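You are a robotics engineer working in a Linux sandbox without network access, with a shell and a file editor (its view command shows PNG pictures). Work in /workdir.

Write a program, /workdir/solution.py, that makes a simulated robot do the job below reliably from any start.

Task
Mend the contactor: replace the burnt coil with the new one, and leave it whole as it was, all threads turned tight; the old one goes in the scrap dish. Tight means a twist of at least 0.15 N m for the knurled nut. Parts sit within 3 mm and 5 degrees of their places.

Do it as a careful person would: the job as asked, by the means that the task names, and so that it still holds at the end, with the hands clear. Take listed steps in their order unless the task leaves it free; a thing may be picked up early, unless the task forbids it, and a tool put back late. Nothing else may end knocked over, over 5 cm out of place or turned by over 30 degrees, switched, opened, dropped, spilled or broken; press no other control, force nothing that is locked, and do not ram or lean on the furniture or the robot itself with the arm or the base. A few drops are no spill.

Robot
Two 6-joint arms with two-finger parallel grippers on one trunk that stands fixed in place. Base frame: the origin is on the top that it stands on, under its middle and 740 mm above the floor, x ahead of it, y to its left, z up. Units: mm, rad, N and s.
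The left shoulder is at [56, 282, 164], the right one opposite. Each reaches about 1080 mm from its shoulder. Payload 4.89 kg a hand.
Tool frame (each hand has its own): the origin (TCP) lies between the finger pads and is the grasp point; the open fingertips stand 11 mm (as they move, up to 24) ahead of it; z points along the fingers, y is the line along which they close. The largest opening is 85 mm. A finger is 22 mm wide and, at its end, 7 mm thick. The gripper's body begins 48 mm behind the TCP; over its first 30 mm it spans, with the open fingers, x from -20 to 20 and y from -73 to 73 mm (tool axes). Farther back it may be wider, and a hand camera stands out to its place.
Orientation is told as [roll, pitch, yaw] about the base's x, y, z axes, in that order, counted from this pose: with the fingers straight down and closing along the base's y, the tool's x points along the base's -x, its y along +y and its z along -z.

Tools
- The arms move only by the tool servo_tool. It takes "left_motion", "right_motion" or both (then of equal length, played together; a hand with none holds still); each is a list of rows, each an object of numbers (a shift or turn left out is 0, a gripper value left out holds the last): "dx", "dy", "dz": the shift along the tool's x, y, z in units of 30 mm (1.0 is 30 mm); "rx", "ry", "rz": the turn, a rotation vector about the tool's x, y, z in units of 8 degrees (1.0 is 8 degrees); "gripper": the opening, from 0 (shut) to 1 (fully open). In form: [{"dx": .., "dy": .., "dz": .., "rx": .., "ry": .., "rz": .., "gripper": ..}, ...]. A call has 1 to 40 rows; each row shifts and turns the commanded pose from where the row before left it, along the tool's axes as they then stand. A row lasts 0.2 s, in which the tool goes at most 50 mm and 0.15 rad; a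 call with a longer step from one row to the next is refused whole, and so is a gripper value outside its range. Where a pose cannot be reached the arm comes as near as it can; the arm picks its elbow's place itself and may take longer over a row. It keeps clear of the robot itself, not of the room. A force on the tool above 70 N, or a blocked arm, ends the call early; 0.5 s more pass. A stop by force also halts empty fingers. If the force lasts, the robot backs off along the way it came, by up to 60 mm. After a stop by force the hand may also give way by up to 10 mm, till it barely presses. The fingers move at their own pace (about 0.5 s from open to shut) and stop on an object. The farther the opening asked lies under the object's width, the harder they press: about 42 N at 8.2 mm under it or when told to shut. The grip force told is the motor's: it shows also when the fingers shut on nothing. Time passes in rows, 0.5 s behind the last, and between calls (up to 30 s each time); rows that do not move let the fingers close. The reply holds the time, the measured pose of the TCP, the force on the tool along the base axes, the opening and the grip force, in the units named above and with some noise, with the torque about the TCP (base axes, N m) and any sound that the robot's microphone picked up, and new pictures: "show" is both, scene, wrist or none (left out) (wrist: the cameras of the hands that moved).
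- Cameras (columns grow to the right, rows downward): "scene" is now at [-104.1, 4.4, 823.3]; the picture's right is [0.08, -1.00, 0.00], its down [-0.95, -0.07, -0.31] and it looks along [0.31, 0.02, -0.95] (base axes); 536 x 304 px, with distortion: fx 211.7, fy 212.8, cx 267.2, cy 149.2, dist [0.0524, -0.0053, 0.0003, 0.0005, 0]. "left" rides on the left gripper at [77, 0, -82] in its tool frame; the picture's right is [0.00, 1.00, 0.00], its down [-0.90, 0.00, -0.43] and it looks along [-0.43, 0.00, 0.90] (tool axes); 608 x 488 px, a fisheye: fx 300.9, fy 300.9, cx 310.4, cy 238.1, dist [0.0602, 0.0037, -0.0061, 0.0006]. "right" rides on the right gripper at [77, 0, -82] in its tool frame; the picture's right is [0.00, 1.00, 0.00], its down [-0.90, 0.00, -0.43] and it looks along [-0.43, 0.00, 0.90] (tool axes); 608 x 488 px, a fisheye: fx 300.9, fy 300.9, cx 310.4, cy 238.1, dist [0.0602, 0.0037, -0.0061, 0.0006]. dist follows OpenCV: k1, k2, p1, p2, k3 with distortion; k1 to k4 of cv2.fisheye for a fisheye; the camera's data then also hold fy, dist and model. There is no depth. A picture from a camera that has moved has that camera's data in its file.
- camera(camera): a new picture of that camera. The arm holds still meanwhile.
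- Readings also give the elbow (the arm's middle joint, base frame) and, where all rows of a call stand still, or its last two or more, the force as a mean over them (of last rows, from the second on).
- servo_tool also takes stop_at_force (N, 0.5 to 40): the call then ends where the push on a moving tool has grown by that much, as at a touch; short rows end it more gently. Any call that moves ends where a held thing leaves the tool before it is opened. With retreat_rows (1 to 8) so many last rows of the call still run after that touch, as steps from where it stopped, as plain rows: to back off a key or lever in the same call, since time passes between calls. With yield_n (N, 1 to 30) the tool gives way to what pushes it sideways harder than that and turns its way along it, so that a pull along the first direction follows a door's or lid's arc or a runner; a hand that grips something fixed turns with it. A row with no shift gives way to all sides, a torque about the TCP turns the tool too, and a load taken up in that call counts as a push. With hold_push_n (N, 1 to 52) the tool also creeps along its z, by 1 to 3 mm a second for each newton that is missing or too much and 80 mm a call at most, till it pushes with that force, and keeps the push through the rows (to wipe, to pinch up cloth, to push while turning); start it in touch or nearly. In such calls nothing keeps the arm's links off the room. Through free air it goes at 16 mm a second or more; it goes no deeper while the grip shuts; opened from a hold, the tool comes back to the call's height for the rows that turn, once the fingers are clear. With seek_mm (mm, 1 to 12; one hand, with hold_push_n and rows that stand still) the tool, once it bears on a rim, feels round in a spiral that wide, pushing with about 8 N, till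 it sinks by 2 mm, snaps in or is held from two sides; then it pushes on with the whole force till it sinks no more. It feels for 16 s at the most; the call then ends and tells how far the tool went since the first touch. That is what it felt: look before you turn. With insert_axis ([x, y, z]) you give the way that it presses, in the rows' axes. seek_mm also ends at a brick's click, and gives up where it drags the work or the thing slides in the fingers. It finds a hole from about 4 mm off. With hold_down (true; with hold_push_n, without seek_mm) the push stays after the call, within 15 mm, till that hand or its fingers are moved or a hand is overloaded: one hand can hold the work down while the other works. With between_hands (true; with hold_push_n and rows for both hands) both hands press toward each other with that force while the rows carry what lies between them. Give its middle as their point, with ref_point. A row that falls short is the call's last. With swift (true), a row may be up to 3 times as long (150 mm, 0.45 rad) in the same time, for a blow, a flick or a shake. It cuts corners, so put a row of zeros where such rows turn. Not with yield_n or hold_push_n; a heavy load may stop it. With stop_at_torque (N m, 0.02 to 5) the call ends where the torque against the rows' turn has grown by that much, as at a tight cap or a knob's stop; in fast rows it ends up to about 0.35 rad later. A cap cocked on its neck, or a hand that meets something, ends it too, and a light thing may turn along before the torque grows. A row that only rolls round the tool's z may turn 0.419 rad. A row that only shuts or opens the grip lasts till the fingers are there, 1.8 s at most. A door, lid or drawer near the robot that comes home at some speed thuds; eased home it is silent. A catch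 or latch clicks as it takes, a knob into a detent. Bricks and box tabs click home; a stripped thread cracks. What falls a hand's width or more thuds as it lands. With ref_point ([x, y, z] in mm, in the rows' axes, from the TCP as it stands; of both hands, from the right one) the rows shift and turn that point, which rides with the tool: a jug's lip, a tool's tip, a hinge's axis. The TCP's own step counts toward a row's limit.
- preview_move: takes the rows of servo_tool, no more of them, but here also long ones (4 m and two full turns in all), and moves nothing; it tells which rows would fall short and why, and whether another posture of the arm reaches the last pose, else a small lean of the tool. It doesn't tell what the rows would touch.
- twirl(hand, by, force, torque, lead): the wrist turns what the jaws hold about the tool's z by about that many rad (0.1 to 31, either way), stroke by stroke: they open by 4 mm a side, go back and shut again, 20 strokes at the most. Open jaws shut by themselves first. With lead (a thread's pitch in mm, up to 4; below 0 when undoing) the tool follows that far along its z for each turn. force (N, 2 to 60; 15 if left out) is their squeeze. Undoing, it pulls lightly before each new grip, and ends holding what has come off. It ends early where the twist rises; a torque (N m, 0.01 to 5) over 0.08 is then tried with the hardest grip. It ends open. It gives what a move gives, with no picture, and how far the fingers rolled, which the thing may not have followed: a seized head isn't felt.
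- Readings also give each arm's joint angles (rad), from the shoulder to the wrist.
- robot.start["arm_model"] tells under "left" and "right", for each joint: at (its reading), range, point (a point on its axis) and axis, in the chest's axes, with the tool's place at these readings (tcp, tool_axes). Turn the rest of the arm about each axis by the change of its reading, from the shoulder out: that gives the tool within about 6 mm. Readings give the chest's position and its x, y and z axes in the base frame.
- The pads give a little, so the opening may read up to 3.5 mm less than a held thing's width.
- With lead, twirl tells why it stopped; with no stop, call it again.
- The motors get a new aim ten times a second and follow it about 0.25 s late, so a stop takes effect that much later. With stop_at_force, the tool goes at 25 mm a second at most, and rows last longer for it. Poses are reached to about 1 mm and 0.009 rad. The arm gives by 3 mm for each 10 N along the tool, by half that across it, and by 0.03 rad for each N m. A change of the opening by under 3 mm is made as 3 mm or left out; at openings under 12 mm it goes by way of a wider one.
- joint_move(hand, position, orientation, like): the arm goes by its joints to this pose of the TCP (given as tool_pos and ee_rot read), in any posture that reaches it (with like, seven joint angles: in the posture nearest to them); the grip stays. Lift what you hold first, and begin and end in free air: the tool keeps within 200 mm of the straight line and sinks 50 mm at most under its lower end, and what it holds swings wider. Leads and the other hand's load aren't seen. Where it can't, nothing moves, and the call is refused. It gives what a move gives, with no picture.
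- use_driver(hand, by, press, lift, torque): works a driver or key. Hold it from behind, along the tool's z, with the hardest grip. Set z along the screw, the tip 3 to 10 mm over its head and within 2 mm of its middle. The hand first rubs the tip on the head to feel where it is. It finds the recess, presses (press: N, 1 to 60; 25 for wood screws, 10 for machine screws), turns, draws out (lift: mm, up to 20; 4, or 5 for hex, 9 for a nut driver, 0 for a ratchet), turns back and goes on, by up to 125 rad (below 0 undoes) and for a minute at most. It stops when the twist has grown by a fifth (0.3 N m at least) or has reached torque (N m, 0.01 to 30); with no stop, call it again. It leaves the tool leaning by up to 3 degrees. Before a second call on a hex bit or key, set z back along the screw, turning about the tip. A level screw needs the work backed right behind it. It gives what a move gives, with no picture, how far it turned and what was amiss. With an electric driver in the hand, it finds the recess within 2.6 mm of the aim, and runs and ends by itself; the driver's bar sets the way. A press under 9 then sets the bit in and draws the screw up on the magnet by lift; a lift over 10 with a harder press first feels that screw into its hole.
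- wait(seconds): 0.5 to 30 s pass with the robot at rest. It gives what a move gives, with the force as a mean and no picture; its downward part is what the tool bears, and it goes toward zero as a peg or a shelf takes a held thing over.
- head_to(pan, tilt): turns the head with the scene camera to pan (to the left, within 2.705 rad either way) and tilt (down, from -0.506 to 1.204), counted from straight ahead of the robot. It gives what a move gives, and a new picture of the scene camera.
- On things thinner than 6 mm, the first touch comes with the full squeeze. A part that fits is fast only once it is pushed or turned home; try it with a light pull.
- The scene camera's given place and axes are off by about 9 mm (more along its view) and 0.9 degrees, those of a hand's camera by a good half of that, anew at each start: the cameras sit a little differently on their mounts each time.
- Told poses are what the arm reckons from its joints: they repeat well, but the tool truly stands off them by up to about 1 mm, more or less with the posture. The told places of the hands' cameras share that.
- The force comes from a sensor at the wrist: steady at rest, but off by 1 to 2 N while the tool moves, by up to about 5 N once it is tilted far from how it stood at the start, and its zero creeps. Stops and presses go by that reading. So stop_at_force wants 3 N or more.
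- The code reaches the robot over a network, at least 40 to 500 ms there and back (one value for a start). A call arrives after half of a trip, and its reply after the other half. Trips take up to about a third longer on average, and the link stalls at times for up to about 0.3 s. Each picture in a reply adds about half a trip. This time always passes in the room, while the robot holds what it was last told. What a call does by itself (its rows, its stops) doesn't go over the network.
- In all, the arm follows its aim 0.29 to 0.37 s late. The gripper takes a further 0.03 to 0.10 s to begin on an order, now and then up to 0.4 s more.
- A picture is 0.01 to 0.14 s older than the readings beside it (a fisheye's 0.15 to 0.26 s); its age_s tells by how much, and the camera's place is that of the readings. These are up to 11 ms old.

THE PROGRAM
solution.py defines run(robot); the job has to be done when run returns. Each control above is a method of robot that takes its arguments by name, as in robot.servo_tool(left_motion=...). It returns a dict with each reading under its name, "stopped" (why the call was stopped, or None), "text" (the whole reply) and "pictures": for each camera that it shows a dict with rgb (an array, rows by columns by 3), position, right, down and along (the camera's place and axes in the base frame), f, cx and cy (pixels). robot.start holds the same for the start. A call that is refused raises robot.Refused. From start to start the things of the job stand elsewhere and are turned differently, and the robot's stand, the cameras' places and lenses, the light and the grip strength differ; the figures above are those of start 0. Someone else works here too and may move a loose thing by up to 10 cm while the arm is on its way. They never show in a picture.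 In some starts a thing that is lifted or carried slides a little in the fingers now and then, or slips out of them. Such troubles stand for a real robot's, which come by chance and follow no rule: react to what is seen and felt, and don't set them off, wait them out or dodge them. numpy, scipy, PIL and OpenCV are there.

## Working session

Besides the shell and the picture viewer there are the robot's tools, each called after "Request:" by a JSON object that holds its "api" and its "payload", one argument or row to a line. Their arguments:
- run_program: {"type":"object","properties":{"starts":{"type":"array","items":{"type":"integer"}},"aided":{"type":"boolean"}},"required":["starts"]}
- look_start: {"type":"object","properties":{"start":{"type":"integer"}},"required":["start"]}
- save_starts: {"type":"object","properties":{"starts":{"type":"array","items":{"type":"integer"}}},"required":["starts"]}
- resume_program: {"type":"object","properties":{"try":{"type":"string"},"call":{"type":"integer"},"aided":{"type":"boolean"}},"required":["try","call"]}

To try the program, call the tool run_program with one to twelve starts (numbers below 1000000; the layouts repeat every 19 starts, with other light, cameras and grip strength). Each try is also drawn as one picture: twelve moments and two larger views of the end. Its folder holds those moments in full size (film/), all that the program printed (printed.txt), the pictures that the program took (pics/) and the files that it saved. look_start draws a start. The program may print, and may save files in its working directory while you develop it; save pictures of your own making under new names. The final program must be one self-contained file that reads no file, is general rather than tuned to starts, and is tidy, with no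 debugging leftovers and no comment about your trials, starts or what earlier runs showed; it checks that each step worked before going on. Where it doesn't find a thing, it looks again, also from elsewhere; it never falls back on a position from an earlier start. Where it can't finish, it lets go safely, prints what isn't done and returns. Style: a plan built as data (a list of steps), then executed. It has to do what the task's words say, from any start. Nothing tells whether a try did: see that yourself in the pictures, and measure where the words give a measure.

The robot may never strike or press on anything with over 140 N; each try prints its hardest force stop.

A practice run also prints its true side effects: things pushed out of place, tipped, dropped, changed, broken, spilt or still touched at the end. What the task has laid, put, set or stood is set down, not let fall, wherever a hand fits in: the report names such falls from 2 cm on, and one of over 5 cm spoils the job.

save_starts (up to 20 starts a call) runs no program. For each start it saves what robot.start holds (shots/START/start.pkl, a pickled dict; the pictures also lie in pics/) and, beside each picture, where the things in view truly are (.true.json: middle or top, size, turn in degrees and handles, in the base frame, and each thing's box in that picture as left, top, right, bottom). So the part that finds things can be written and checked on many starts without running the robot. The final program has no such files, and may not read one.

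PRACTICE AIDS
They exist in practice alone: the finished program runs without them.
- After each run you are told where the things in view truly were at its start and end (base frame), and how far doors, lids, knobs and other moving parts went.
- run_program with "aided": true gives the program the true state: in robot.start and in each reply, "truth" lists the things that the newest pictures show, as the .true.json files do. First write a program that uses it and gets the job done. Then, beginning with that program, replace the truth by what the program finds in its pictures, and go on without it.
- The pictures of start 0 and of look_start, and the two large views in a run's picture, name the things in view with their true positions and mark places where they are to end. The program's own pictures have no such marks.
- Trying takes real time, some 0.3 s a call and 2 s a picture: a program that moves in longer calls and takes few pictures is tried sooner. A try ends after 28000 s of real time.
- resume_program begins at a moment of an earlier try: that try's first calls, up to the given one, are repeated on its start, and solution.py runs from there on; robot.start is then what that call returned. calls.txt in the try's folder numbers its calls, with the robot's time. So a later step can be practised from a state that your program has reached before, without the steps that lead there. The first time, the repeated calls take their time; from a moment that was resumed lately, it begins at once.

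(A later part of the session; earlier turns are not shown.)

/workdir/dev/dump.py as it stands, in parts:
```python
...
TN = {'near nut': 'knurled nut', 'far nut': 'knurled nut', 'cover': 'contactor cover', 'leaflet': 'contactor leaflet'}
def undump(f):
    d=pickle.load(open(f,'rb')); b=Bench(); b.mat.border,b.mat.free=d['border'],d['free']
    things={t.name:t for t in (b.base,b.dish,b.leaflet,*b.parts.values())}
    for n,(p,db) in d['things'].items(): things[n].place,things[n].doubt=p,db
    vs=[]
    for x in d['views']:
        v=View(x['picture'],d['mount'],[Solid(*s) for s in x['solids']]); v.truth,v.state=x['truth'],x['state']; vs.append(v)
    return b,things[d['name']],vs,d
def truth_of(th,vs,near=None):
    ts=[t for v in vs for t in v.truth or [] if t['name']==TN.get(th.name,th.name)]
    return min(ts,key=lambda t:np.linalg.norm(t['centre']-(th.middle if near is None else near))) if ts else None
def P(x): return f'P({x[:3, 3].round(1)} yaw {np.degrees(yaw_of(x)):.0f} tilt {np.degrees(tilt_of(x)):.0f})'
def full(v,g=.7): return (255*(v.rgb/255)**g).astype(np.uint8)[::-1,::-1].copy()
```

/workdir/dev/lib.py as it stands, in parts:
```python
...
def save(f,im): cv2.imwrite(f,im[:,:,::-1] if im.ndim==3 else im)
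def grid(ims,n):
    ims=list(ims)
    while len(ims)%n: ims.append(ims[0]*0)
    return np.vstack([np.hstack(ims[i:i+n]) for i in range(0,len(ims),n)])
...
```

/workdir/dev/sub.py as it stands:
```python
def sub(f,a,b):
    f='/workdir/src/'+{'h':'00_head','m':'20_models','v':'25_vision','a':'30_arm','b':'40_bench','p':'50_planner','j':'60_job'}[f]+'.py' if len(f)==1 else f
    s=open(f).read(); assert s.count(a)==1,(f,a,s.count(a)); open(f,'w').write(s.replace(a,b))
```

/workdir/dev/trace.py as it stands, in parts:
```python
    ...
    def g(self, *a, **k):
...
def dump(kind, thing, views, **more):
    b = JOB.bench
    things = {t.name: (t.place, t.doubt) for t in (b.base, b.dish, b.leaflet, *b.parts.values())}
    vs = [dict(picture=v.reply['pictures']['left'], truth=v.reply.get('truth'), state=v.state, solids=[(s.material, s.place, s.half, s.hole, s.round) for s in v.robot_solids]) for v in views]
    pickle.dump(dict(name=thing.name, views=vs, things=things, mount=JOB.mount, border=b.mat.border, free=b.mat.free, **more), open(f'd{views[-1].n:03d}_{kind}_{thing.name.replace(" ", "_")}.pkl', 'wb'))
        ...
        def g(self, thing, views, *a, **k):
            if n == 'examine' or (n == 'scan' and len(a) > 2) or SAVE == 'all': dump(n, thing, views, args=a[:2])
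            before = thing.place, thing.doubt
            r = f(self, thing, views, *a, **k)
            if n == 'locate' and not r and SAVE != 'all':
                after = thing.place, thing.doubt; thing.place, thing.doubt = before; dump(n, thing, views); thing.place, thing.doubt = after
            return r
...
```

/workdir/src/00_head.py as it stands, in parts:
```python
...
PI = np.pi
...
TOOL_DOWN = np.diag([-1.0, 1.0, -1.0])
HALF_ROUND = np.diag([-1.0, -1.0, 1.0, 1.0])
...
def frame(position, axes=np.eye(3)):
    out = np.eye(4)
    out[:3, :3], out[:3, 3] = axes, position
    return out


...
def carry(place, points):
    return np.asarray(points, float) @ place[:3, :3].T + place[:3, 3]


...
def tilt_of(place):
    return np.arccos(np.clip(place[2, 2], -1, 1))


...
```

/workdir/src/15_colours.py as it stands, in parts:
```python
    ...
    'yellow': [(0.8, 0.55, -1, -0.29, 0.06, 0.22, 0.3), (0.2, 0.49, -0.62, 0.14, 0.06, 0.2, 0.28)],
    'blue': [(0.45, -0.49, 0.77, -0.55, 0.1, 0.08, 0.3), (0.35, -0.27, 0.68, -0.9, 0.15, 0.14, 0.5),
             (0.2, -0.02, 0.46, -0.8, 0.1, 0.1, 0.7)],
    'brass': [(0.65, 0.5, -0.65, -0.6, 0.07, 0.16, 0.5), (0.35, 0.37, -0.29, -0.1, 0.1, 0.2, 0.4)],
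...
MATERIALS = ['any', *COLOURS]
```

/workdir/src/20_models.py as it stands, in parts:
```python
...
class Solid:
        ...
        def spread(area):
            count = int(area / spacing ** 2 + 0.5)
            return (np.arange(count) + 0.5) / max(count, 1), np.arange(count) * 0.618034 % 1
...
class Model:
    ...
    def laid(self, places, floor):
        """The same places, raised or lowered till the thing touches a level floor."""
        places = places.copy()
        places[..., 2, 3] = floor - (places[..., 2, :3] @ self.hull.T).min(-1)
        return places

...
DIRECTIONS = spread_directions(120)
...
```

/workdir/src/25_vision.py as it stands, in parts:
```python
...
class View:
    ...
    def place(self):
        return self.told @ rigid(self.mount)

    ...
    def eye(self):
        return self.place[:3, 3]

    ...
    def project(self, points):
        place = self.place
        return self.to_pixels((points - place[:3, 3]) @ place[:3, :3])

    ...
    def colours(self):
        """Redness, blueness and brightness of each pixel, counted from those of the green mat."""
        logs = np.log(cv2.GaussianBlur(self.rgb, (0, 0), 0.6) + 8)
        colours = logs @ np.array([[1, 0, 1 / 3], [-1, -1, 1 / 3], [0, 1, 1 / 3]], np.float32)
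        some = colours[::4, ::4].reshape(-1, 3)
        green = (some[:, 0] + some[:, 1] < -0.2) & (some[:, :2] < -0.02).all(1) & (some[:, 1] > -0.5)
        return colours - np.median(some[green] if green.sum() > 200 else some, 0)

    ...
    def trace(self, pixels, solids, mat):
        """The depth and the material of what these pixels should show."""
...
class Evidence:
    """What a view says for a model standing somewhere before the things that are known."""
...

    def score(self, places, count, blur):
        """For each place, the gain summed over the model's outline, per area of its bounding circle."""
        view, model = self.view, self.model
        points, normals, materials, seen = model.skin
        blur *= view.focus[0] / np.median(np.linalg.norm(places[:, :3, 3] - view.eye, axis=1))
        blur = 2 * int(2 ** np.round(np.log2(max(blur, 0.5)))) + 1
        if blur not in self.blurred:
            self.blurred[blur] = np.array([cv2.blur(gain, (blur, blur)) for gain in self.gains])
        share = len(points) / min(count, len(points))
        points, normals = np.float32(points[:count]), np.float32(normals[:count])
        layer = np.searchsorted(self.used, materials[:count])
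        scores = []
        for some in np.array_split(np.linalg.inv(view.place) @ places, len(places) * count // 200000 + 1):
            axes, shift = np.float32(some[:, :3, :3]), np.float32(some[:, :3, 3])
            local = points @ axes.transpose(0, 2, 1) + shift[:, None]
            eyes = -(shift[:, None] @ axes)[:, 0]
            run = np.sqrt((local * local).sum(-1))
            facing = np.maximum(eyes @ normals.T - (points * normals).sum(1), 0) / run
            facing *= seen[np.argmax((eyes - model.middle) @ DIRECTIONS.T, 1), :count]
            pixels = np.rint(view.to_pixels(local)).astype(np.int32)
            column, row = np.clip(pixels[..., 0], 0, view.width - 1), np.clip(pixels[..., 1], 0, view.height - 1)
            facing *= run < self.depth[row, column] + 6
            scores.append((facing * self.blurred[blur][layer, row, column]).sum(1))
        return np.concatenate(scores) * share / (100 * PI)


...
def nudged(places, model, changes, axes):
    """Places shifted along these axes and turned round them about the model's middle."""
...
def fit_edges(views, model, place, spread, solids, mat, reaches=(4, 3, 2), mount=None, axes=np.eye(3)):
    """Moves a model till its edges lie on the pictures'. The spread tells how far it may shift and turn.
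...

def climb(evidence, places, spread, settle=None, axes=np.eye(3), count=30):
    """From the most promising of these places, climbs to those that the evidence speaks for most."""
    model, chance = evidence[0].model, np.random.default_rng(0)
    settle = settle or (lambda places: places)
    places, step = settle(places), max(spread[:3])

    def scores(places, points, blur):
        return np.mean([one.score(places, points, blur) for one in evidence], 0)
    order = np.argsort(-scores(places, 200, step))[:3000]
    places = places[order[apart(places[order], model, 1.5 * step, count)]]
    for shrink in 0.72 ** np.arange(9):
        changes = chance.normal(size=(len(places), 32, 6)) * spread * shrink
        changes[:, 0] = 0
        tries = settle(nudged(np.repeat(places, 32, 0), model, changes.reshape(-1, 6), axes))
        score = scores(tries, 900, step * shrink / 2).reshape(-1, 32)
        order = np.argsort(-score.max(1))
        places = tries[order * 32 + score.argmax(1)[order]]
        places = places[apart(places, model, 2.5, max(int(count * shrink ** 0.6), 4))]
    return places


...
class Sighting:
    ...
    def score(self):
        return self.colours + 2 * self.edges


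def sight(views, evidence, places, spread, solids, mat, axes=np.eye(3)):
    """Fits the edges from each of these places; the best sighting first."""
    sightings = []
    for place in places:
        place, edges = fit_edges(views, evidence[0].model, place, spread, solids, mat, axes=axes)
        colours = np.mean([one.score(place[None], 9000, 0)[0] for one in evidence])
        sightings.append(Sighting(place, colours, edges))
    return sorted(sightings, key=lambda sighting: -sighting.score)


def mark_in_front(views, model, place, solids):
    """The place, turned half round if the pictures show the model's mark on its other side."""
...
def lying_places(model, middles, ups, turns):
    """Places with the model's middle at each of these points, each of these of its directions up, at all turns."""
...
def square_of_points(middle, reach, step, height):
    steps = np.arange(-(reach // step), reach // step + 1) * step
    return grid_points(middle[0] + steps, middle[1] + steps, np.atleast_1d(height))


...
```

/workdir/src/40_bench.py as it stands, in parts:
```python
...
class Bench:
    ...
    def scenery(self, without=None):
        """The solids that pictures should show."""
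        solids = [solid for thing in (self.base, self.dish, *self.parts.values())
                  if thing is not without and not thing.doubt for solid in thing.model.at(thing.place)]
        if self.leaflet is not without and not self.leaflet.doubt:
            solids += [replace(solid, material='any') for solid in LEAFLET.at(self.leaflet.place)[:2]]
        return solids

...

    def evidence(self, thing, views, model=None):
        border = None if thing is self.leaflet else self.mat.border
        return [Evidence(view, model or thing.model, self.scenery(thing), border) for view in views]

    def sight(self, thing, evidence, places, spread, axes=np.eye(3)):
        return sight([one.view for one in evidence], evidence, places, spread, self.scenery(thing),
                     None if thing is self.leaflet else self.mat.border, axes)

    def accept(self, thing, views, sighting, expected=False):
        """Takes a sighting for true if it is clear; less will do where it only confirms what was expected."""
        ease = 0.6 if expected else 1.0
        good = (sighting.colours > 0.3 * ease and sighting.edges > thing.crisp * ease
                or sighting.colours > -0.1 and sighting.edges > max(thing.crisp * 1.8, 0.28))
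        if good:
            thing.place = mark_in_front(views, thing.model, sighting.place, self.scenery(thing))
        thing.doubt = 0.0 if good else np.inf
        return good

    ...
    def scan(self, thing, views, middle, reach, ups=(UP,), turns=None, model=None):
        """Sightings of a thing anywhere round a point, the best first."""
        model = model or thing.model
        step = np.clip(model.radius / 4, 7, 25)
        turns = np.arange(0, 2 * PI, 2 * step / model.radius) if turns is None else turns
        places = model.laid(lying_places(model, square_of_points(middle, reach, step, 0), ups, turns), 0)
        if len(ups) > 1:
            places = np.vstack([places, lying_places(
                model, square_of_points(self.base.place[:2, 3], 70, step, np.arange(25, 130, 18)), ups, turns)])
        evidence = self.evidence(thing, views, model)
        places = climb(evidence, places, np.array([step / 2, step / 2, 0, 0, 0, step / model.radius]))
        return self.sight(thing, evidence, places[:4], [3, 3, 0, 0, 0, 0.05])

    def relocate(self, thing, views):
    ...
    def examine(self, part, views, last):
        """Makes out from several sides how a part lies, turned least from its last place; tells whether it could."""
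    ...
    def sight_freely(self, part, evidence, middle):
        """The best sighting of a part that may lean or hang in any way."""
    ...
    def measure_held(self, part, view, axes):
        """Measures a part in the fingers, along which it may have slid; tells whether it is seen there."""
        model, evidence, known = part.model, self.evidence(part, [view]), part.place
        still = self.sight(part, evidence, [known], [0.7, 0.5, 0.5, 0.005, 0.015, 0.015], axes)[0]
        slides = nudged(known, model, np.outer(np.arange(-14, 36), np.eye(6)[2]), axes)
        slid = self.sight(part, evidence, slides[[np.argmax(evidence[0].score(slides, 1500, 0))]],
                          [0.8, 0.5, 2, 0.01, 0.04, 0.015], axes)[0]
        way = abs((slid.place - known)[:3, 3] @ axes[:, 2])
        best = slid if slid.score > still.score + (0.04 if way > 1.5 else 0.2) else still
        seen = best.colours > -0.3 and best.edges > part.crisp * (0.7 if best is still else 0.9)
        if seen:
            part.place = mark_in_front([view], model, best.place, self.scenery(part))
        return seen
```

View /workdir/tmp/a.png

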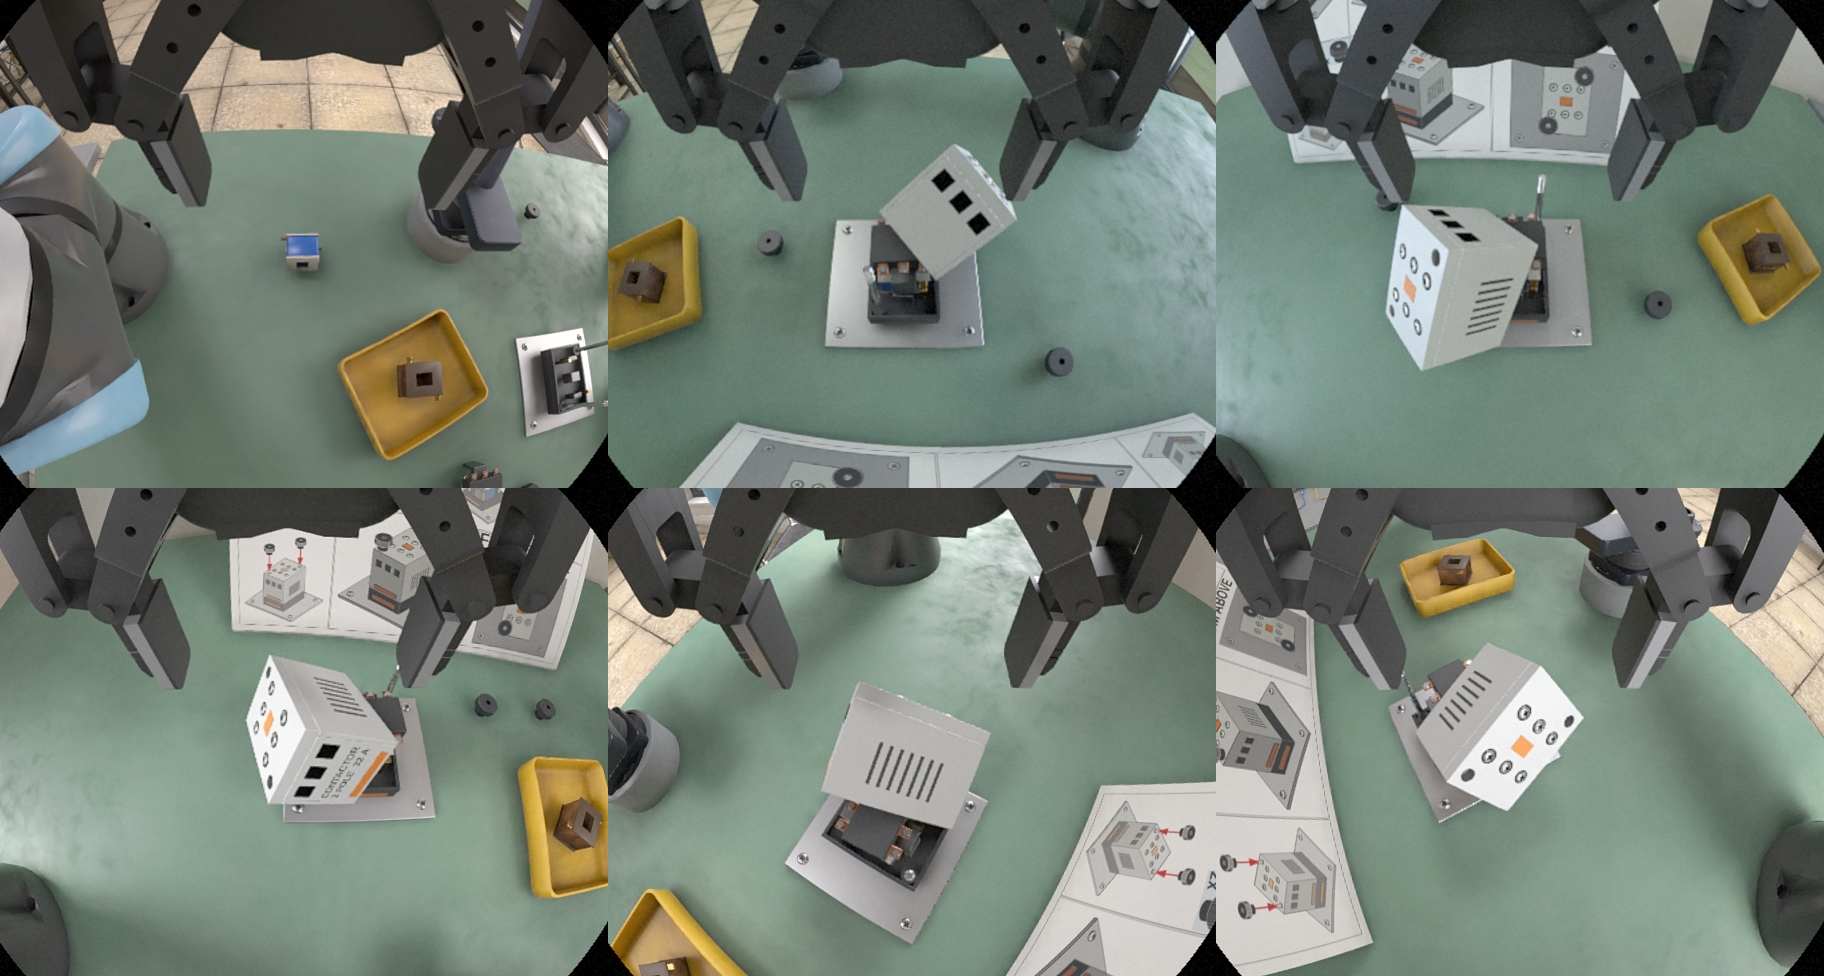

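```bash
cd /workdir && cat > dev/u7.py <<'EOF'
exec(open('/workdir/dev/dump.py').read())
b,th,vs,d=undump('runs/023_start37/d062_scan_new_coil.pkl'); v=vs[0]
ev=b.evidence(th,vs)
for up in np.eye(3):
    pl=th.model.laid(lying_places(th.model,square_of_points([44,-184],4,2,0),[up,-up],np.arange(0,6.28,.1)),0)
    s=ev[0].score(pl,900,0); print(up,s.max(),P(pl[s.argmax()]))
px=v.project(np.array([44.,-184,19])); c,r=px.astype(int); print(px,ev[0].depth[r,c],np.linalg.norm(v.eye-[44,-184,19]),v.eye,v.trace(px[None],b.scenery(th),b.mat.border))
print([ (MATERIALS[u],g[r,c]) for u,g in zip(ev[0].used,ev[0].gains)], v.colours[r,c])
dep=np.clip(ev[0].depth/2,0,255).astype(np.uint8)
save('tmp/a.png',np.hstack([full(v),np.dstack([dep]*3)[::-1,::-1],np.clip(128+40*np.dstack(ev[0].gains[:3]),0,255).astype(np.uint8)[::-1,::-1]]))
EOF
OMP_NUM_THREADS=1 python dev/u7.py
```

```text
[1. 0. 0.] 0.28676388 P([  30.  -184.8   23. ] yaw -177 tilt 90)
[0. 1. 0.] 0.35853517 P([  58.  -183.6   19. ] yaw 92 tilt 90)
[0. 0. 1.] -0.27638167 P([  40. -184.    0.] yaw -5 tilt 0)
[305.25 234.36] 373.5265 333.10796097962384 [ 182.11 -190.36  322.06] (array([373.99]), array([1]))
[('white', np.float32(-1.9119861)), ('blue', np.float32(0.65992844)), ('brass', np.float32(-1.9108107))] [-0.23  0.74 -0.08]
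```

```bash
cd /workdir && cat > dev/u8.py <<'EOF'
exec(open('/workdir/dev/dump.py').read())
f=sys.argv[1]
b,th,vs,d=undump(f); m=th.model; ev=b.evidence(th,vs); t=truth_of(th,vs); print(t)
ref=undump(sys.argv[2]); ref[0].examine(ref[1],ref[2],ref[3]['args'][0]); pl=ref[1].place
flip=frame(m.middle,np.diag([1.,-1,-1]))@frame(-m.middle)
for q in (pl,pl@HALF_ROUND,pl@flip,pl@flip@HALF_ROUND):
    s=b.sight(th,ev,[q],[2,2,2,.08,.08,.08])[0]; print(P(s.place),round(s.colours,2),round(s.edges,2),[round(np.mean([e.score(s.place[None],n,bl)[0] for e in ev]),2) for n,bl in((200,4),(900,2),(900,.5))])
s=b.sight_freely(th,ev,th.middle); print(P(s.place),round(s.colours,2),round(s.edges,2),[round(np.mean([e.score(s.place[None],n,bl)[0] for e in ev]),2) for n,bl in((200,4),(900,2),(900,.5))])
save('tmp/a.png',grid([full(v) for v in vs]+[np.clip(128+40*np.dstack([e.gains[0]]*3),0,255).astype(np.uint8)[::-1,::-1] for e in ev],3)); print([MATERIALS[u] for u in ev[0].used])
EOF
OMP_NUM_THREADS=1 python dev/u8.py runs/023_start36/d096_examine_cover.pkl runs/023_start36/d131_examine_cover.pkl
```

```text
{'name': 'contactor cover', 'centre': [249.0, 133.0, 72.0], 'size': [56.0, 80.0, 62.0], 'yaw': -40.0, 'tilt': 63, 'foot_top_z': [21.0, 123.0]}
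P([245.9 161.   86. ] yaw -162 tilt 117) 1.05 0.49 [np.float32(0.76), np.float32(0.96), np.float32(1.0)]
P([245.9 161.   86.1] yaw 18 tilt 117) 1.1 0.46 [np.float32(0.92), np.float32(0.99), np.float32(1.05)]
P([252.  106.2  57.5] yaw -163 tilt 63) 1.08 0.67 [np.float32(0.96), np.float32(1.03), np.float32(1.09)]
P([251.9 106.1  57.5] yaw 17 tilt 63) 1.06 0.66 [np.float32(0.87), np.float32(1.01), np.float32(1.06)]
P([261.8 125.3  97.4] yaw 17 tilt 147) 1.12 0.24 [np.float32(0.95), np.float32(1.06), np.float32(1.11)]
['white', 'black', 'metal', 'orange']
```

View /workdir/tmp/a.png

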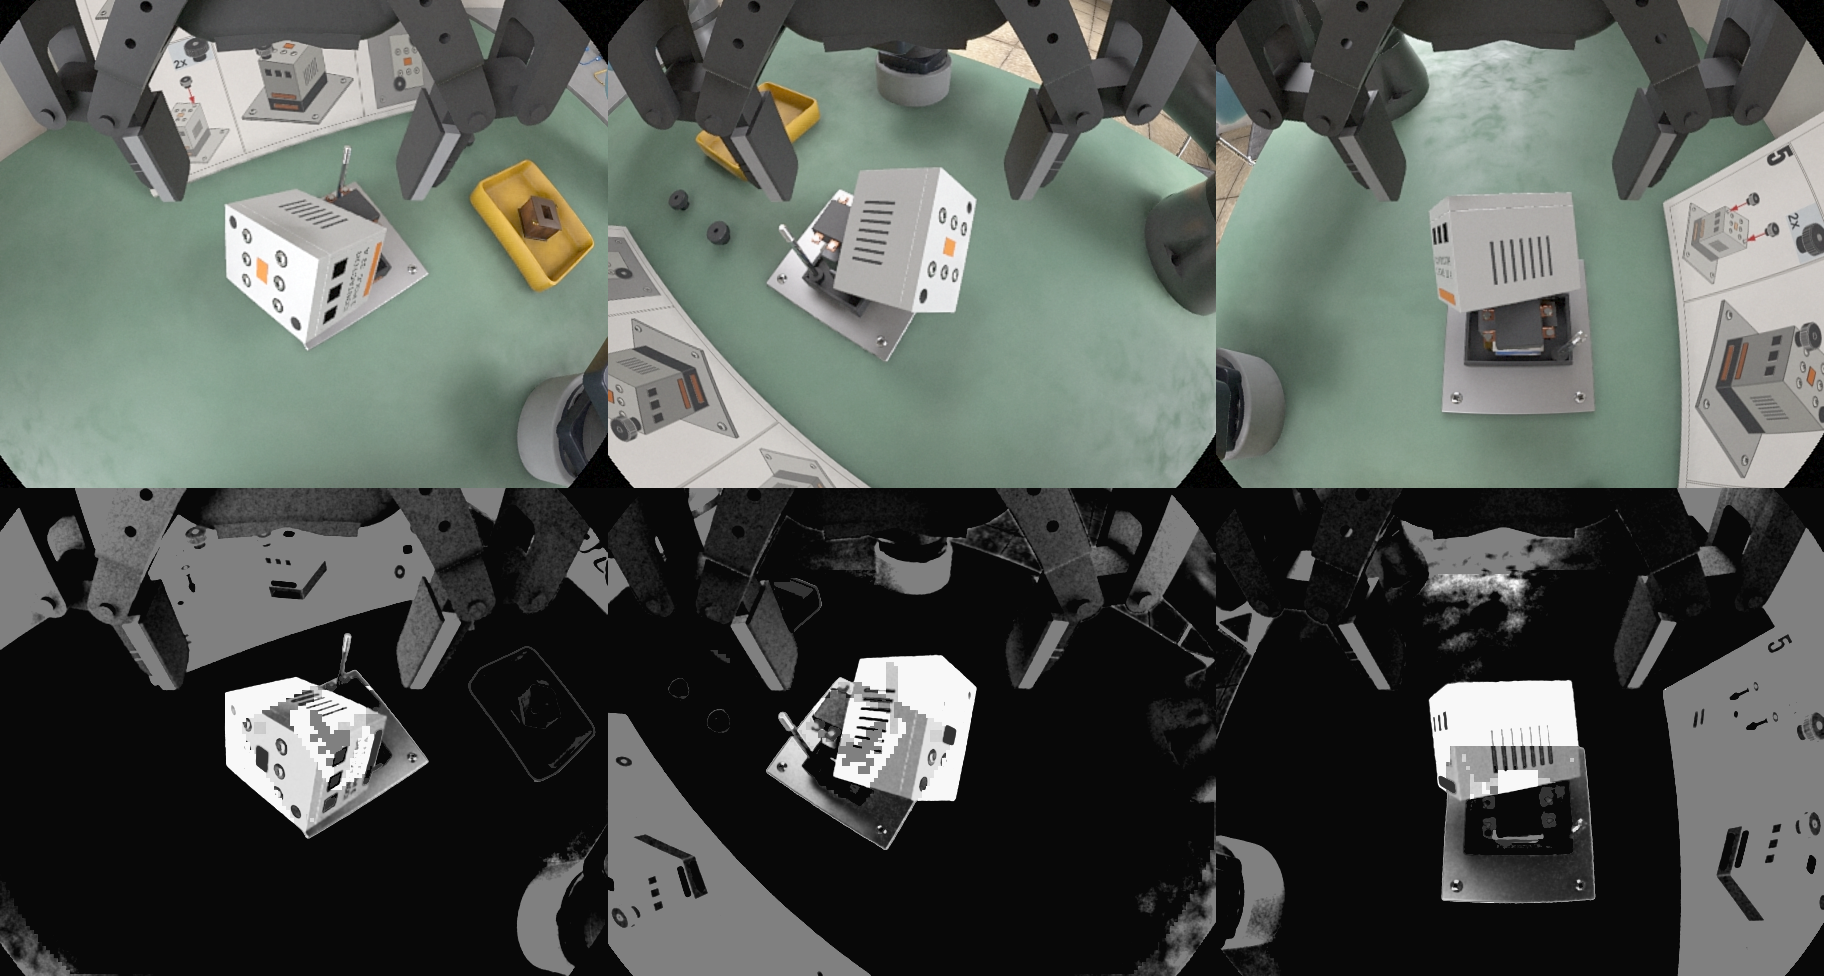

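```bash
cd /workdir && cat > dev/u9.py <<'EOF'
exec(open('/workdir/dev/dump.py').read())
def freely(self, part, evidence, middle):
    model = part.model; t0=time.time()
    heights = np.arange(8, max(middle[2], 60) + 70, 9)
    places = lying_places(model, square_of_points(middle, 36, 9, heights), DIRECTIONS[5::22], [0, 1, 2])
    middle = carry(climb(evidence, places, np.array([4, 4, 4, 0.4, 0.4, 0.4]), count=10)[0], model.middle)
    places = lying_places(model, square_of_points(middle, 5, 5, middle[2] + np.array([-5, 0, 5])),
                          DIRECTIONS, np.arange(1 if model.round else 12) * PI / 6)
    places = climb(evidence, places, np.array([2.5, 2.5, 2.5, 0.14, 0.14, 0.14]), count=60)
    t1=time.time()
    views=[e.view for e in evidence]; sc=self.scenery(part); out=[]
    for p in places[:12]:
        q,e=fit_edges(views,model,p,[5,5,5,.2,.2,.2],sc,self.mat.border,(16,12,9,6,4,3))
        out.append((round(tilt_of(p)*57),round(tilt_of(q)*57),round(e,2)))
    print(round(t1-t0),round(time.time()-t1),' '.join(f'{a}>{b}:{e}' for a,b,e in out))
for f in sys.argv[1:]:
    b,th,vs,d=undump(f); freely(b,th,b.evidence(th,vs),th.middle)
EOF
(OMP_NUM_THREADS=1 python dev/u9.py runs/023_start36/d{088,092,096,100,104,108,135}_examine_cover.pkl > tmp/o1 &  OMP_NUM_THREADS=1 python dev/u9.py runs/023_start35/d{088,096,100,115,123,127,130}_examine_cover.pkl > tmp/o2; wait); cat tmp/o1; echo; cat tmp/o2
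```

```text
5 6 148>145:0.25 151>145:0.25 150>145:0.25 147>145:0.25 156>147:0.2 151>145:0.25 149>145:0.24 143>142:0.17 125>117:0.46 151>146:0.23 150>148:0.21 150>146:0.22
5 6 151>148:0.27 119>113:0.31 121>112:0.33 155>152:0.26 120>113:0.32 120>117:0.27 122>117:0.47 131>117:0.47 110>112:0.31 127>117:0.44 154>152:0.25 158>152:0.25
6 6 144>147:0.23 142>146:0.26 144>147:0.23 144>147:0.24 156>151:0.2 146>147:0.24 145>147:0.24 142>151:0.18 137>133:0.22 142>152:0.18 141>142:0.18 132>133:0.23
6 6 156>146:0.24 158>146:0.24 153>144:0.29 147>151:0.15 153>148:0.15 147>150:0.15 153>152:0.2 147>151:0.16 156>154:0.17 158>157:0.16 160>155:0.18 147>152:0.17
6 6 147>145:0.3 145>145:0.28 126>117:0.47 158>154:0.17 126>117:0.47 147>145:0.3 142>145:0.28 143>144:0.16 159>158:0.2 162>164:0.14 138>144:0.24 158>154:0.17
6 5 144>146:0.25 150>148:0.23 149>147:0.17 161>160:0.16 152>148:0.2 149>147:0.21 155>153:0.18 150>147:0.18 160>160:0.15 155>153:0.17 153>153:0.18 157>157:0.18
6 6 169>164:0.12 137>137:0.14 147>140:0.15 144>141:0.12 153>154:0.13 151>149:0.13 153>150:0.13 135>137:0.13 143>142:0.11 143>141:0.11 138>135:0.14 146>146:0.13

5 6 121>127:0.33 120>127:0.33 122>127:0.33 122>127:0.33 143>131:0.23 121>127:0.33 141>131:0.24 141>131:0.22 147>133:0.19 161>160:0.14 137>130:0.24 120>127:0.33
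6 6 124>127:0.38 138>127:0.38 127>127:0.38 150>143:0.2 137>142:0.15 134>142:0.13 147>144:0.18 133>127:0.38 135>127:0.38 126>131:0.11 137>142:0.15 131>127:0.31
6 6 126>127:0.3 125>127:0.3 128>127:0.3 127>127:0.3 126>127:0.31 119>127:0.28 127>127:0.31 130>127:0.3 130>127:0.3 132>127:0.31 118>122:0.13 126>127:0.3
6 6 126>127:0.42 131>127:0.36 128>127:0.36 131>127:0.36 142>133:0.18 125>127:0.42 129>127:0.36 130>127:0.36 133>127:0.36 142>136:0.11 147>142:0.12 129>127:0.36
6 5 152>145:0.14 150>144:0.14 143>144:0.17 148>146:0.17 146>144:0.17 142>144:0.18 146>144:0.17 127>127:0.29 133>129:0.22 148>150:0.11 135>141:0.14 144>141:0.18
6 5 124>127:0.34 127>127:0.34 132>143:0.16 136>142:0.14 136>142:0.16 130>143:0.16 142>143:0.14 136>141:0.13 158>152:0.16 140>140:0.13 134>142:0.13 150>147:0.13
6 6 130>127:0.38 128>127:0.31 127>127:0.31 129>127:0.31 130>127:0.31 130>127:0.31 129>127:0.31 131>127:0.31 129>127:0.31 132>127:0.31 137>133:0.11 145>127:0.31
```

```bash
cd /workdir && python - <<'EOF'
s=open('dev/u9.py').read()
a=s.index("    places = lying_places(model, square_of_points(middle, 5"); b=s.index("    t1=time")
s=s[:a]+"""    near=square_of_points(middle, 5, 5, middle[2] + np.array([-5, 0, 5])); places=[]
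    for ups in np.split(DIRECTIONS,3):
        places+=list(climb(evidence, lying_places(model, near, ups, np.arange(1 if model.round else 12) * PI / 6), np.array([2.5, 2.5, 2.5, 0.14, 0.14, 0.14]), count=30)[:4])
"""+s[b:].replace('(16,12,9,6,4,3)','(9,6,4,3,2)')
open('dev/u9.py','w').write(s)
EOF
(OMP_NUM_THREADS=1 python dev/u9.py runs/023_start36/d{088,092,096,100,104,108,135}_examine_cover.pkl > tmp/o1 &  OMP_NUM_THREADS=1 python dev/u9.py runs/023_start35/d{088,096,100,115,123,127,130}_examine_cover.pkl > tmp/o2; wait); cat tmp/o1; echo; cat tmp/o2
```

```text
7 5 64>62:0.63 65>62:0.63 65>62:0.63 26>31:0.25 125>127:0.17 124>122:0.16 102>114:0.27 103>108:0.15 149>146:0.22 151>145:0.23 154>147:0.24 155>150:0.19
7 4 65>63:0.66 69>63:0.66 68>63:0.66 70>63:0.66 105>111:0.22 115>112:0.32 117>117:0.44 114>112:0.32 122>120:0.18 122>120:0.2 153>152:0.23 156>155:0.23
7 4 64>62:0.67 63>62:0.67 68>62:0.67 64>62:0.66 65>62:0.67 112>116:0.48 63>62:0.67 112>114:0.2 144>146:0.24 142>142:0.19 142>141:0.19 145>144:0.13
7 4 63>63:0.61 63>63:0.61 11>12:0.14 13>10:0.17 107>114:0.29 113>115:0.22 114>115:0.22 107>117:0.45 158>162:0.17 157>149:0.2 148>147:0.14 148>150:0.16
7 5 67>62:0.66 18>22:0.12 28>32:0.2 15>14:0.16 130>127:0.16 129>126:0.16 117>117:0.37 123>117:0.46 148>147:0.21 160>156:0.17 158>157:0.16 152>154:0.2
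7 4 64>63:0.65 12>13:0.13 22>22:0.17 11>14:0.13 109>112:0.33 74>71:0.16 103>107:0.15 103>97:0.15 147>146:0.25 154>153:0.19 160>160:0.17 155>154:0.16
7 5 63>62:0.64 69>62:0.64 61>62:0.65 49>62:0.65 120>117:0.44 104>110:0.25 104>111:0.24 108>111:0.17 136>138:0.15 144>143:0.12 144>144:0.11 153>153:0.13

7 5 21>20:0.14 18>22:0.17 39>46:0.26 41>46:0.22 122>127:0.33 123>127:0.33 122>127:0.33 122>127:0.33 121>127:0.33 123>127:0.33 138>134:0.2 121>127:0.33
7 5 50>52:0.58 9>10:0.12 49>49:0.29 48>49:0.25 103>106:0.25 108>109:0.11 110>110:0.12 104>105:0.12 138>134:0.18 134>127:0.38 137>127:0.39 137>142:0.14
6 5 56>52:0.67 53>52:0.67 52>52:0.67 52>52:0.59 123>127:0.31 121>123:0.13 127>127:0.17 121>124:0.15 125>126:0.22 125>126:0.23 127>127:0.31 125>127:0.31
7 5 15>18:0.15 45>52:0.57 18>15:0.11 42>52:0.57 124>123:0.14 125>127:0.13 130>128:0.15 127>129:0.15 126>127:0.43 130>130:0.16 129>127:0.36 133>132:0.18
6 4 32>35:0.15 33>37:0.15 37>41:0.14 30>36:0.15 105>108:0.16 110>108:0.12 111>109:0.11 114>116:0.11 135>137:0.14 136>138:0.18 142>144:0.19 138>137:0.16
7 4 19>20:0.14 10>8:0.17 15>20:0.17 14>19:0.17 130>133:0.17 100>104:0.16 117>117:0.11 102>105:0.16 126>130:0.18 131>133:0.15 140>142:0.14 136>141:0.14
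7 4 52>52:0.57 20>20:0.14 19>26:0.14 20>20:0.13 123>127:0.38 129>124:0.11 122>121:0.13 122>120:0.14 130>127:0.31 130>127:0.31 128>127:0.31 129>127:0.31
```

```bash
cd /workdir && cp -r src old/src_023 && cat > dev/regress.py <<'EOF'
# usage: regress.py scan|examine part_of_n n [pattern]
exec(open('/workdir/dev/dump.py').read())
kind,i,n=sys.argv[1],int(sys.argv[2]),int(sys.argv[3])
fs=sorted(glob.glob(f'runs/0[12][0-9]_*/d*_{kind}_{sys.argv[4] if len(sys.argv)>4 else "*"}.pkl'))
fs=[f for f in fs if not ('021_start32' in f and int(f.split('/d')[1][:3])>100) and f>'runs/018']
ok=tot=0
for f in fs[i::n]:
    b,th,vs,d=undump(f)
    if kind=='scan':
        ts=[t for t in vs[0].truth or [] if t['name']==TN.get(th.name,th.name) and not any(o is not th and not o.doubt and np.linalg.norm(o.middle-t['centre'])<6 for o in b.parts.values())]
        if not ts: continue
        s=b.scan(th,vs,*d['args'],np.eye(3))[0]; mid=carry(s.place,th.model.middle)
        t=min(ts,key=lambda t:np.linalg.norm(mid-t['centre'])); e=np.linalg.norm((mid-t['centre'])[:2]); good=e<30 and s.colours>.15; tot+=1; ok+=good
        if not good: print(f[5:-4],round(e),'c%.2f e%.2f'%(s.colours,s.edges),t['centre'],t['tilt'],flush=True)
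    else:
        t=truth_of(th,vs); there=t is not None and np.linalg.norm((th.middle-t['centre'])[:2])<45
        got=[]; acc=b.accept; b.accept=lambda th,v,s,*a:(got.append(s),acc(th,v,s,*a))[1]
        r=b.examine(th,vs,d['args'][0] if d['args'] else th.place); s=got[0]; mid=carry(s.place,th.model.middle)
        t=truth_of(th,vs,mid)
        if t is None: continue
        e=np.linalg.norm(mid-t['centre']); dt=abs(np.degrees(tilt_of(s.place))-t['tilt']); good=(r and e<3 and dt<8) or (not r and not there); tot+=1; ok+=good
        if not good: print(f[5:-4],'acc' if r else 'rej',round(e,1),'tilt',round(np.degrees(tilt_of(s.place))),t['tilt'],'c%.2f e%.2f'%(s.colours,s.edges),t['centre'],flush=True)
print(ok,'of',tot)
EOF
ls runs/0[12]*/d*_scan_*.pkl | wc -l; export OMP_NUM_THREADS=1; time (python dev/regress.py scan 0 2 > tmp/o1 2>&1 & python dev/regress.py scan 1 2 > tmp/o2 2>&1; wait); cat tmp/o1 tmp/o2
```

```text
247
020_start15/d070_scan_armature 7 c0.13 e0.19 [161.0, 90.0, 56.0] 0
021_start26/d056_scan_new_coil 8 c0.02 e0.14 [202.0, -14.0, 27.0] 44
023_start35/d131_scan_cover 32 c0.86 e0.24 [281.0, 177.0, 71.0] 52
023_start35/d136_scan_cover 539 c0.00 e0.00 [175.0, 227.0, 31.0] 180
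023_start36/d089_scan_cover 30 c1.27 e0.22 [249.0, 133.0, 72.0] 63
023_start36/d105_scan_cover 33 c1.25 e0.17 [249.0, 133.0, 72.0] 63
023_start36/d151_scan_armature 180 c0.72 e0.21 [259.0, 90.0, 56.0] 0
023_start36/d177_scan_cover 30 c0.26 e0.11 [77.0, 241.0, 40.0] 90
023_start37/d062_scan_new_coil 408 c0.09 e0.05 [44.0, -184.0, 19.0] 90
023_start37/d067_scan_new_coil 408 c0.02 e0.00 [44.0, -184.0, 19.0] 90
023_start41/d012_scan_near_nut 3 c0.08 e0.31 [264.0, 136.0, 13.0] 0
87 of 98
021_start29/d017_scan_far_nut 39 c1.22 e0.07 [291.0, 21.0, 100.0] 0
023_start35/d081_scan_cover 55 c1.25 e0.17 [281.0, 177.0, 71.0] 52
023_start35/d135_scan_cover 449 c-0.00 e0.09 [175.0, 227.0, 31.0] 180
023_start35/d137_scan_cover 603 c0.00 e0.00 [175.0, 227.0, 31.0] 180
023_start35/d189_scan_far_nut 169 c0.09 e0.08 [341.0, 121.0, 100.0] 0
023_start36/d074_scan_cover 46 c1.36 e0.20 [249.0, 133.0, 72.0] 63
023_start36/d147_scan_cover 66 c1.05 e0.24 [159.0, 224.0, 31.0] 180
023_start37/d063_scan_new_coil 473 c0.00 e0.00 [44.0, -184.0, 19.0] 90
023_start37/d068_scan_new_coil 518 c0.44 e0.06 [44.0, -184.0, 19.0] 90
89 of 98
real	4m58.702s
user	9m31.955s
sys	0m3.552s
```

```bash
cd /workdir && cat > tmp/e.py <<'EOF'
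exec(open('/workdir/dev/sub.py').read())
sub('v','''    def score(self, places, count, blur):
        """For each place, the gain summed over the model's outline, per area of its bounding circle."""''',
'''    def score(self, places, count, blur, least=-3):
        """For each place, the gain summed over the model's outline, per area of its bounding circle."""''')
sub('v','''        if blur not in self.blurred:
            self.blurred[blur] = np.array([cv2.blur(gain, (blur, blur)) for gain in self.gains])
''','''        if (blur, least) not in self.blurred:
            self.blurred[blur, least] = np.array([cv2.blur(gain.clip(least), (blur, blur)) for gain in self.gains])
''')
sub('v',"self.blurred[blur][layer, row, column]","self.blurred[blur, least][layer, row, column]")
sub('v','''def sight(views, evidence, places, spread, solids, mat, axes=np.eye(3)):
    """Fits the edges from each of these places; the best sighting first."""
    sightings = []
    for place in places:
        place, edges = fit_edges(views, evidence[0].model, place, spread, solids, mat, axes=axes)
        colours = np.mean([one.score(place[None], 9000, 0)[0] for one in evidence])
        sightings.append(Sighting(place, colours, edges))
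    return sorted(sightings, key=lambda sighting: -sighting.score)


''','')
sub('v','''def climb(evidence, places, spread, settle=None, axes=np.eye(3), count=30):
    """From the most promising of these places, climbs to those that the evidence speaks for most."""
    model, chance = evidence[0].model, np.random.default_rng(0)
    settle = settle or (lambda places: places)
    places, step = settle(places), max(spread[:3])

    def scores(places, points, blur):
        return np.mean([one.score(places, points, blur) for one in evidence], 0)
    order = np.argsort(-scores(places, 200, step))[:3000]
''','''def scores(evidence, places, *options):
    return np.mean([one.score(places, *options) for one in evidence], 0)


def climb(evidence, places, spread, count):
    """From so many of the most promising places, climbs to those that the evidence speaks for most."""
    model, chance, step = evidence[0].model, np.random.default_rng(0), max(spread[:3])
    order = np.argsort(-scores(evidence, places, 200, step))[:3000]
''')
sub('v','''        tries = settle(nudged(np.repeat(places, 32, 0), model, changes.reshape(-1, 6), axes))
        score = scores(tries, 900, step * shrink / 2).reshape(-1, 32)''','''        tries = nudged(np.repeat(places, 32, 0), model, changes.reshape(-1, 6), np.eye(3))
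        score = scores(evidence, tries, 900, step * shrink / 2).reshape(-1, 32)''')
sub('b','''    def sight(self, thing, evidence, places, spread, axes=np.eye(3)):
        return sight([one.view for one in evidence], evidence, places, spread, self.scenery(thing),
                     None if thing is self.leaflet else self.mat.border, axes)
''','''    def sight(self, thing, evidence, places, spread, **options):
        """Fits the edges from each of these places; the best sighting first."""
        views, sightings = [one.view for one in evidence], []
        for place in places:
            place, edges = fit_edges(views, evidence[0].model, place, spread, self.scenery(thing), self.border(thing),
                                     **options)
            sightings.append(Sighting(place, scores(evidence, place[None], 9000, 0)[0], edges))
        return sorted(sightings, key=lambda sighting: -sighting.score)
''')
sub('b','''    def evidence(self, thing, views, model=None):
        border = None if thing is self.leaflet else self.mat.border
        return [Evidence(view, model or thing.model, self.scenery(thing), border) for view in views]
''','''    def border(self, thing):
        return None if thing is self.leaflet else self.mat.border

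    def evidence(self, thing, views, model=None):
        return [Evidence(view, model or thing.model, self.scenery(thing), self.border(thing)) for view in views]
''')
sub('b','''        good = (sighting.colours > 0.3 * ease and sighting.edges > thing.crisp * ease
                or sighting.colours > -0.1 and sighting.edges > max(thing.crisp * 1.8, 0.28))
''','''        good = sighting.edges > np.interp(sighting.colours, [-0.1, 0.3 * ease],
                                          [max(thing.crisp * 1.8, 0.28), thing.crisp * ease], left=np.inf)
''')
sub('b','''        evidence = self.evidence(thing, views, model)
        places = climb(evidence, places, np.array([step / 2, step / 2, 0, 0, 0, step / model.radius]))
        return self.sight(thing, evidence, places[:4], [3, 3, 0, 0, 0, 0.05])
''','''        evidence, found = self.evidence(thing, views, model), []
        promise, middles = scores(evidence, places, 200, step / 2, -0.5), places[:, :3] @ np.r_[model.middle, 1]
        for count in (20, 10, 6, 6):
            near = np.linalg.norm(middles - middles[np.argmax(promise)], axis=1) < model.radius + step
            found += list(climb(evidence, places[near], np.array([step / 2, step / 2, 0, 0, 0, step / model.radius]),
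                                count)[:count // 6])
            promise[near] = -np.inf
        return self.sight(thing, evidence, found, [3, 3, 0, 0, 0, 0.05])
''')
sub('b','''        places = lying_places(model, square_of_points(middle, 5, 5, middle[2] + np.array([-5, 0, 5])),
                              DIRECTIONS, np.arange(1 if model.round else 12) * PI / 6)
        places = climb(evidence, places, np.array([2.5, 2.5, 2.5, 0.14, 0.14, 0.14]), count=60)
        return self.sight(part, evidence, places[:10], [2, 2, 2, 0.08, 0.08, 0.08])[0]
''','''        middles, found = square_of_points(middle, 5, 5, middle[2] + np.array([-5, 0, 5])), []
        for ups in np.split(DIRECTIONS, 3):
            places = lying_places(model, middles, ups, np.arange(1 if model.round else 12) * PI / 6)
            found += list(climb(evidence, places, np.repeat([2.5, 0.14], 3), count=30)[:4])
        best = self.sight(part, evidence, found, np.repeat([4, 0.15], 3), reaches=(9, 6, 4, 3, 2))[0].place
        flipped = best @ frame(model.middle, TOOL_DOWN) @ frame(-model.middle)
        return self.sight(part, evidence, [best, flipped], np.repeat([2, 0.08], 3))[0]
''')
sub('b',"0.005, 0.015, 0.015], axes)[0]","0.005, 0.015, 0.015], axes=axes)[0]")
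sub('b',"0.01, 0.04, 0.015], axes)[0]","0.01, 0.04, 0.015], axes=axes)[0]")
sub('/workdir/src/15_colours.py',"""    'blue': [(0.45, -0.49, 0.77, -0.55, 0.1, 0.08, 0.3), (0.35, -0.27, 0.68, -0.9, 0.15, 0.14, 0.5),
             (0.2, -0.02, 0.46, -0.8, 0.1, 0.1, 0.7)],""","""    'blue': [(0.4, -0.49, 0.77, -0.55, 0.1, 0.08, 0.3), (0.3, -0.27, 0.68, -0.9, 0.15, 0.14, 0.5),
             (0.15, -0.02, 0.46, -0.8, 0.1, 0.1, 0.7), (0.15, -0.28, 0.72, -0.05, 0.14, 0.1, 0.3)],""")
EOF
python tmp/e.py; export OMP_NUM_THREADS=1; time (python dev/regress.py scan 0 2 > tmp/o1 2>&1 & python dev/regress.py scan 1 2 > tmp/o2 2>&1; wait); cat tmp/o1 tmp/o2
```

```text
021_start26/d056_scan_new_coil 20 c0.02 e0.27 [202.0, -14.0, 27.0] 44
023_start35/d131_scan_cover 33 c0.90 e0.25 [281.0, 177.0, 71.0] 52
023_start36/d105_scan_cover 33 c1.24 e0.17 [249.0, 133.0, 72.0] 63
023_start36/d151_scan_armature 179 c0.70 e0.20 [259.0, 90.0, 56.0] 0
023_start37/d067_scan_new_coil 386 c-0.01 e0.08 [44.0, -184.0, 19.0] 90
023_start41/d012_scan_near_nut 18 c0.05 e0.26 [264.0, 136.0, 13.0] 0
92 of 98
021_start29/d017_scan_far_nut 55 c1.16 e0.13 [291.0, 21.0, 100.0] 0
023_start35/d081_scan_cover 57 c1.24 e0.17 [281.0, 177.0, 71.0] 52
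023_start35/d135_scan_cover 458 c-0.01 e0.07 [175.0, 227.0, 31.0] 180
023_start35/d137_scan_cover 543 c0.00 e0.00 [175.0, 227.0, 31.0] 180
023_start35/d189_scan_far_nut 6 c0.06 e0.24 [341.0, 121.0, 100.0] 0
023_start36/d074_scan_cover 45 c1.38 e0.20 [249.0, 133.0, 72.0] 63
023_start36/d147_scan_cover 70 c1.27 e0.16 [159.0, 224.0, 31.0] 180
023_start37/d063_scan_new_coil 573 c0.00 e0.00 [44.0, -184.0, 19.0] 90
023_start37/d068_scan_new_coil 518 c0.44 e0.06 [44.0, -184.0, 19.0] 90
89 of 98
real	5m43.453s
user	10m55.276s
sys	0m3.513s
```

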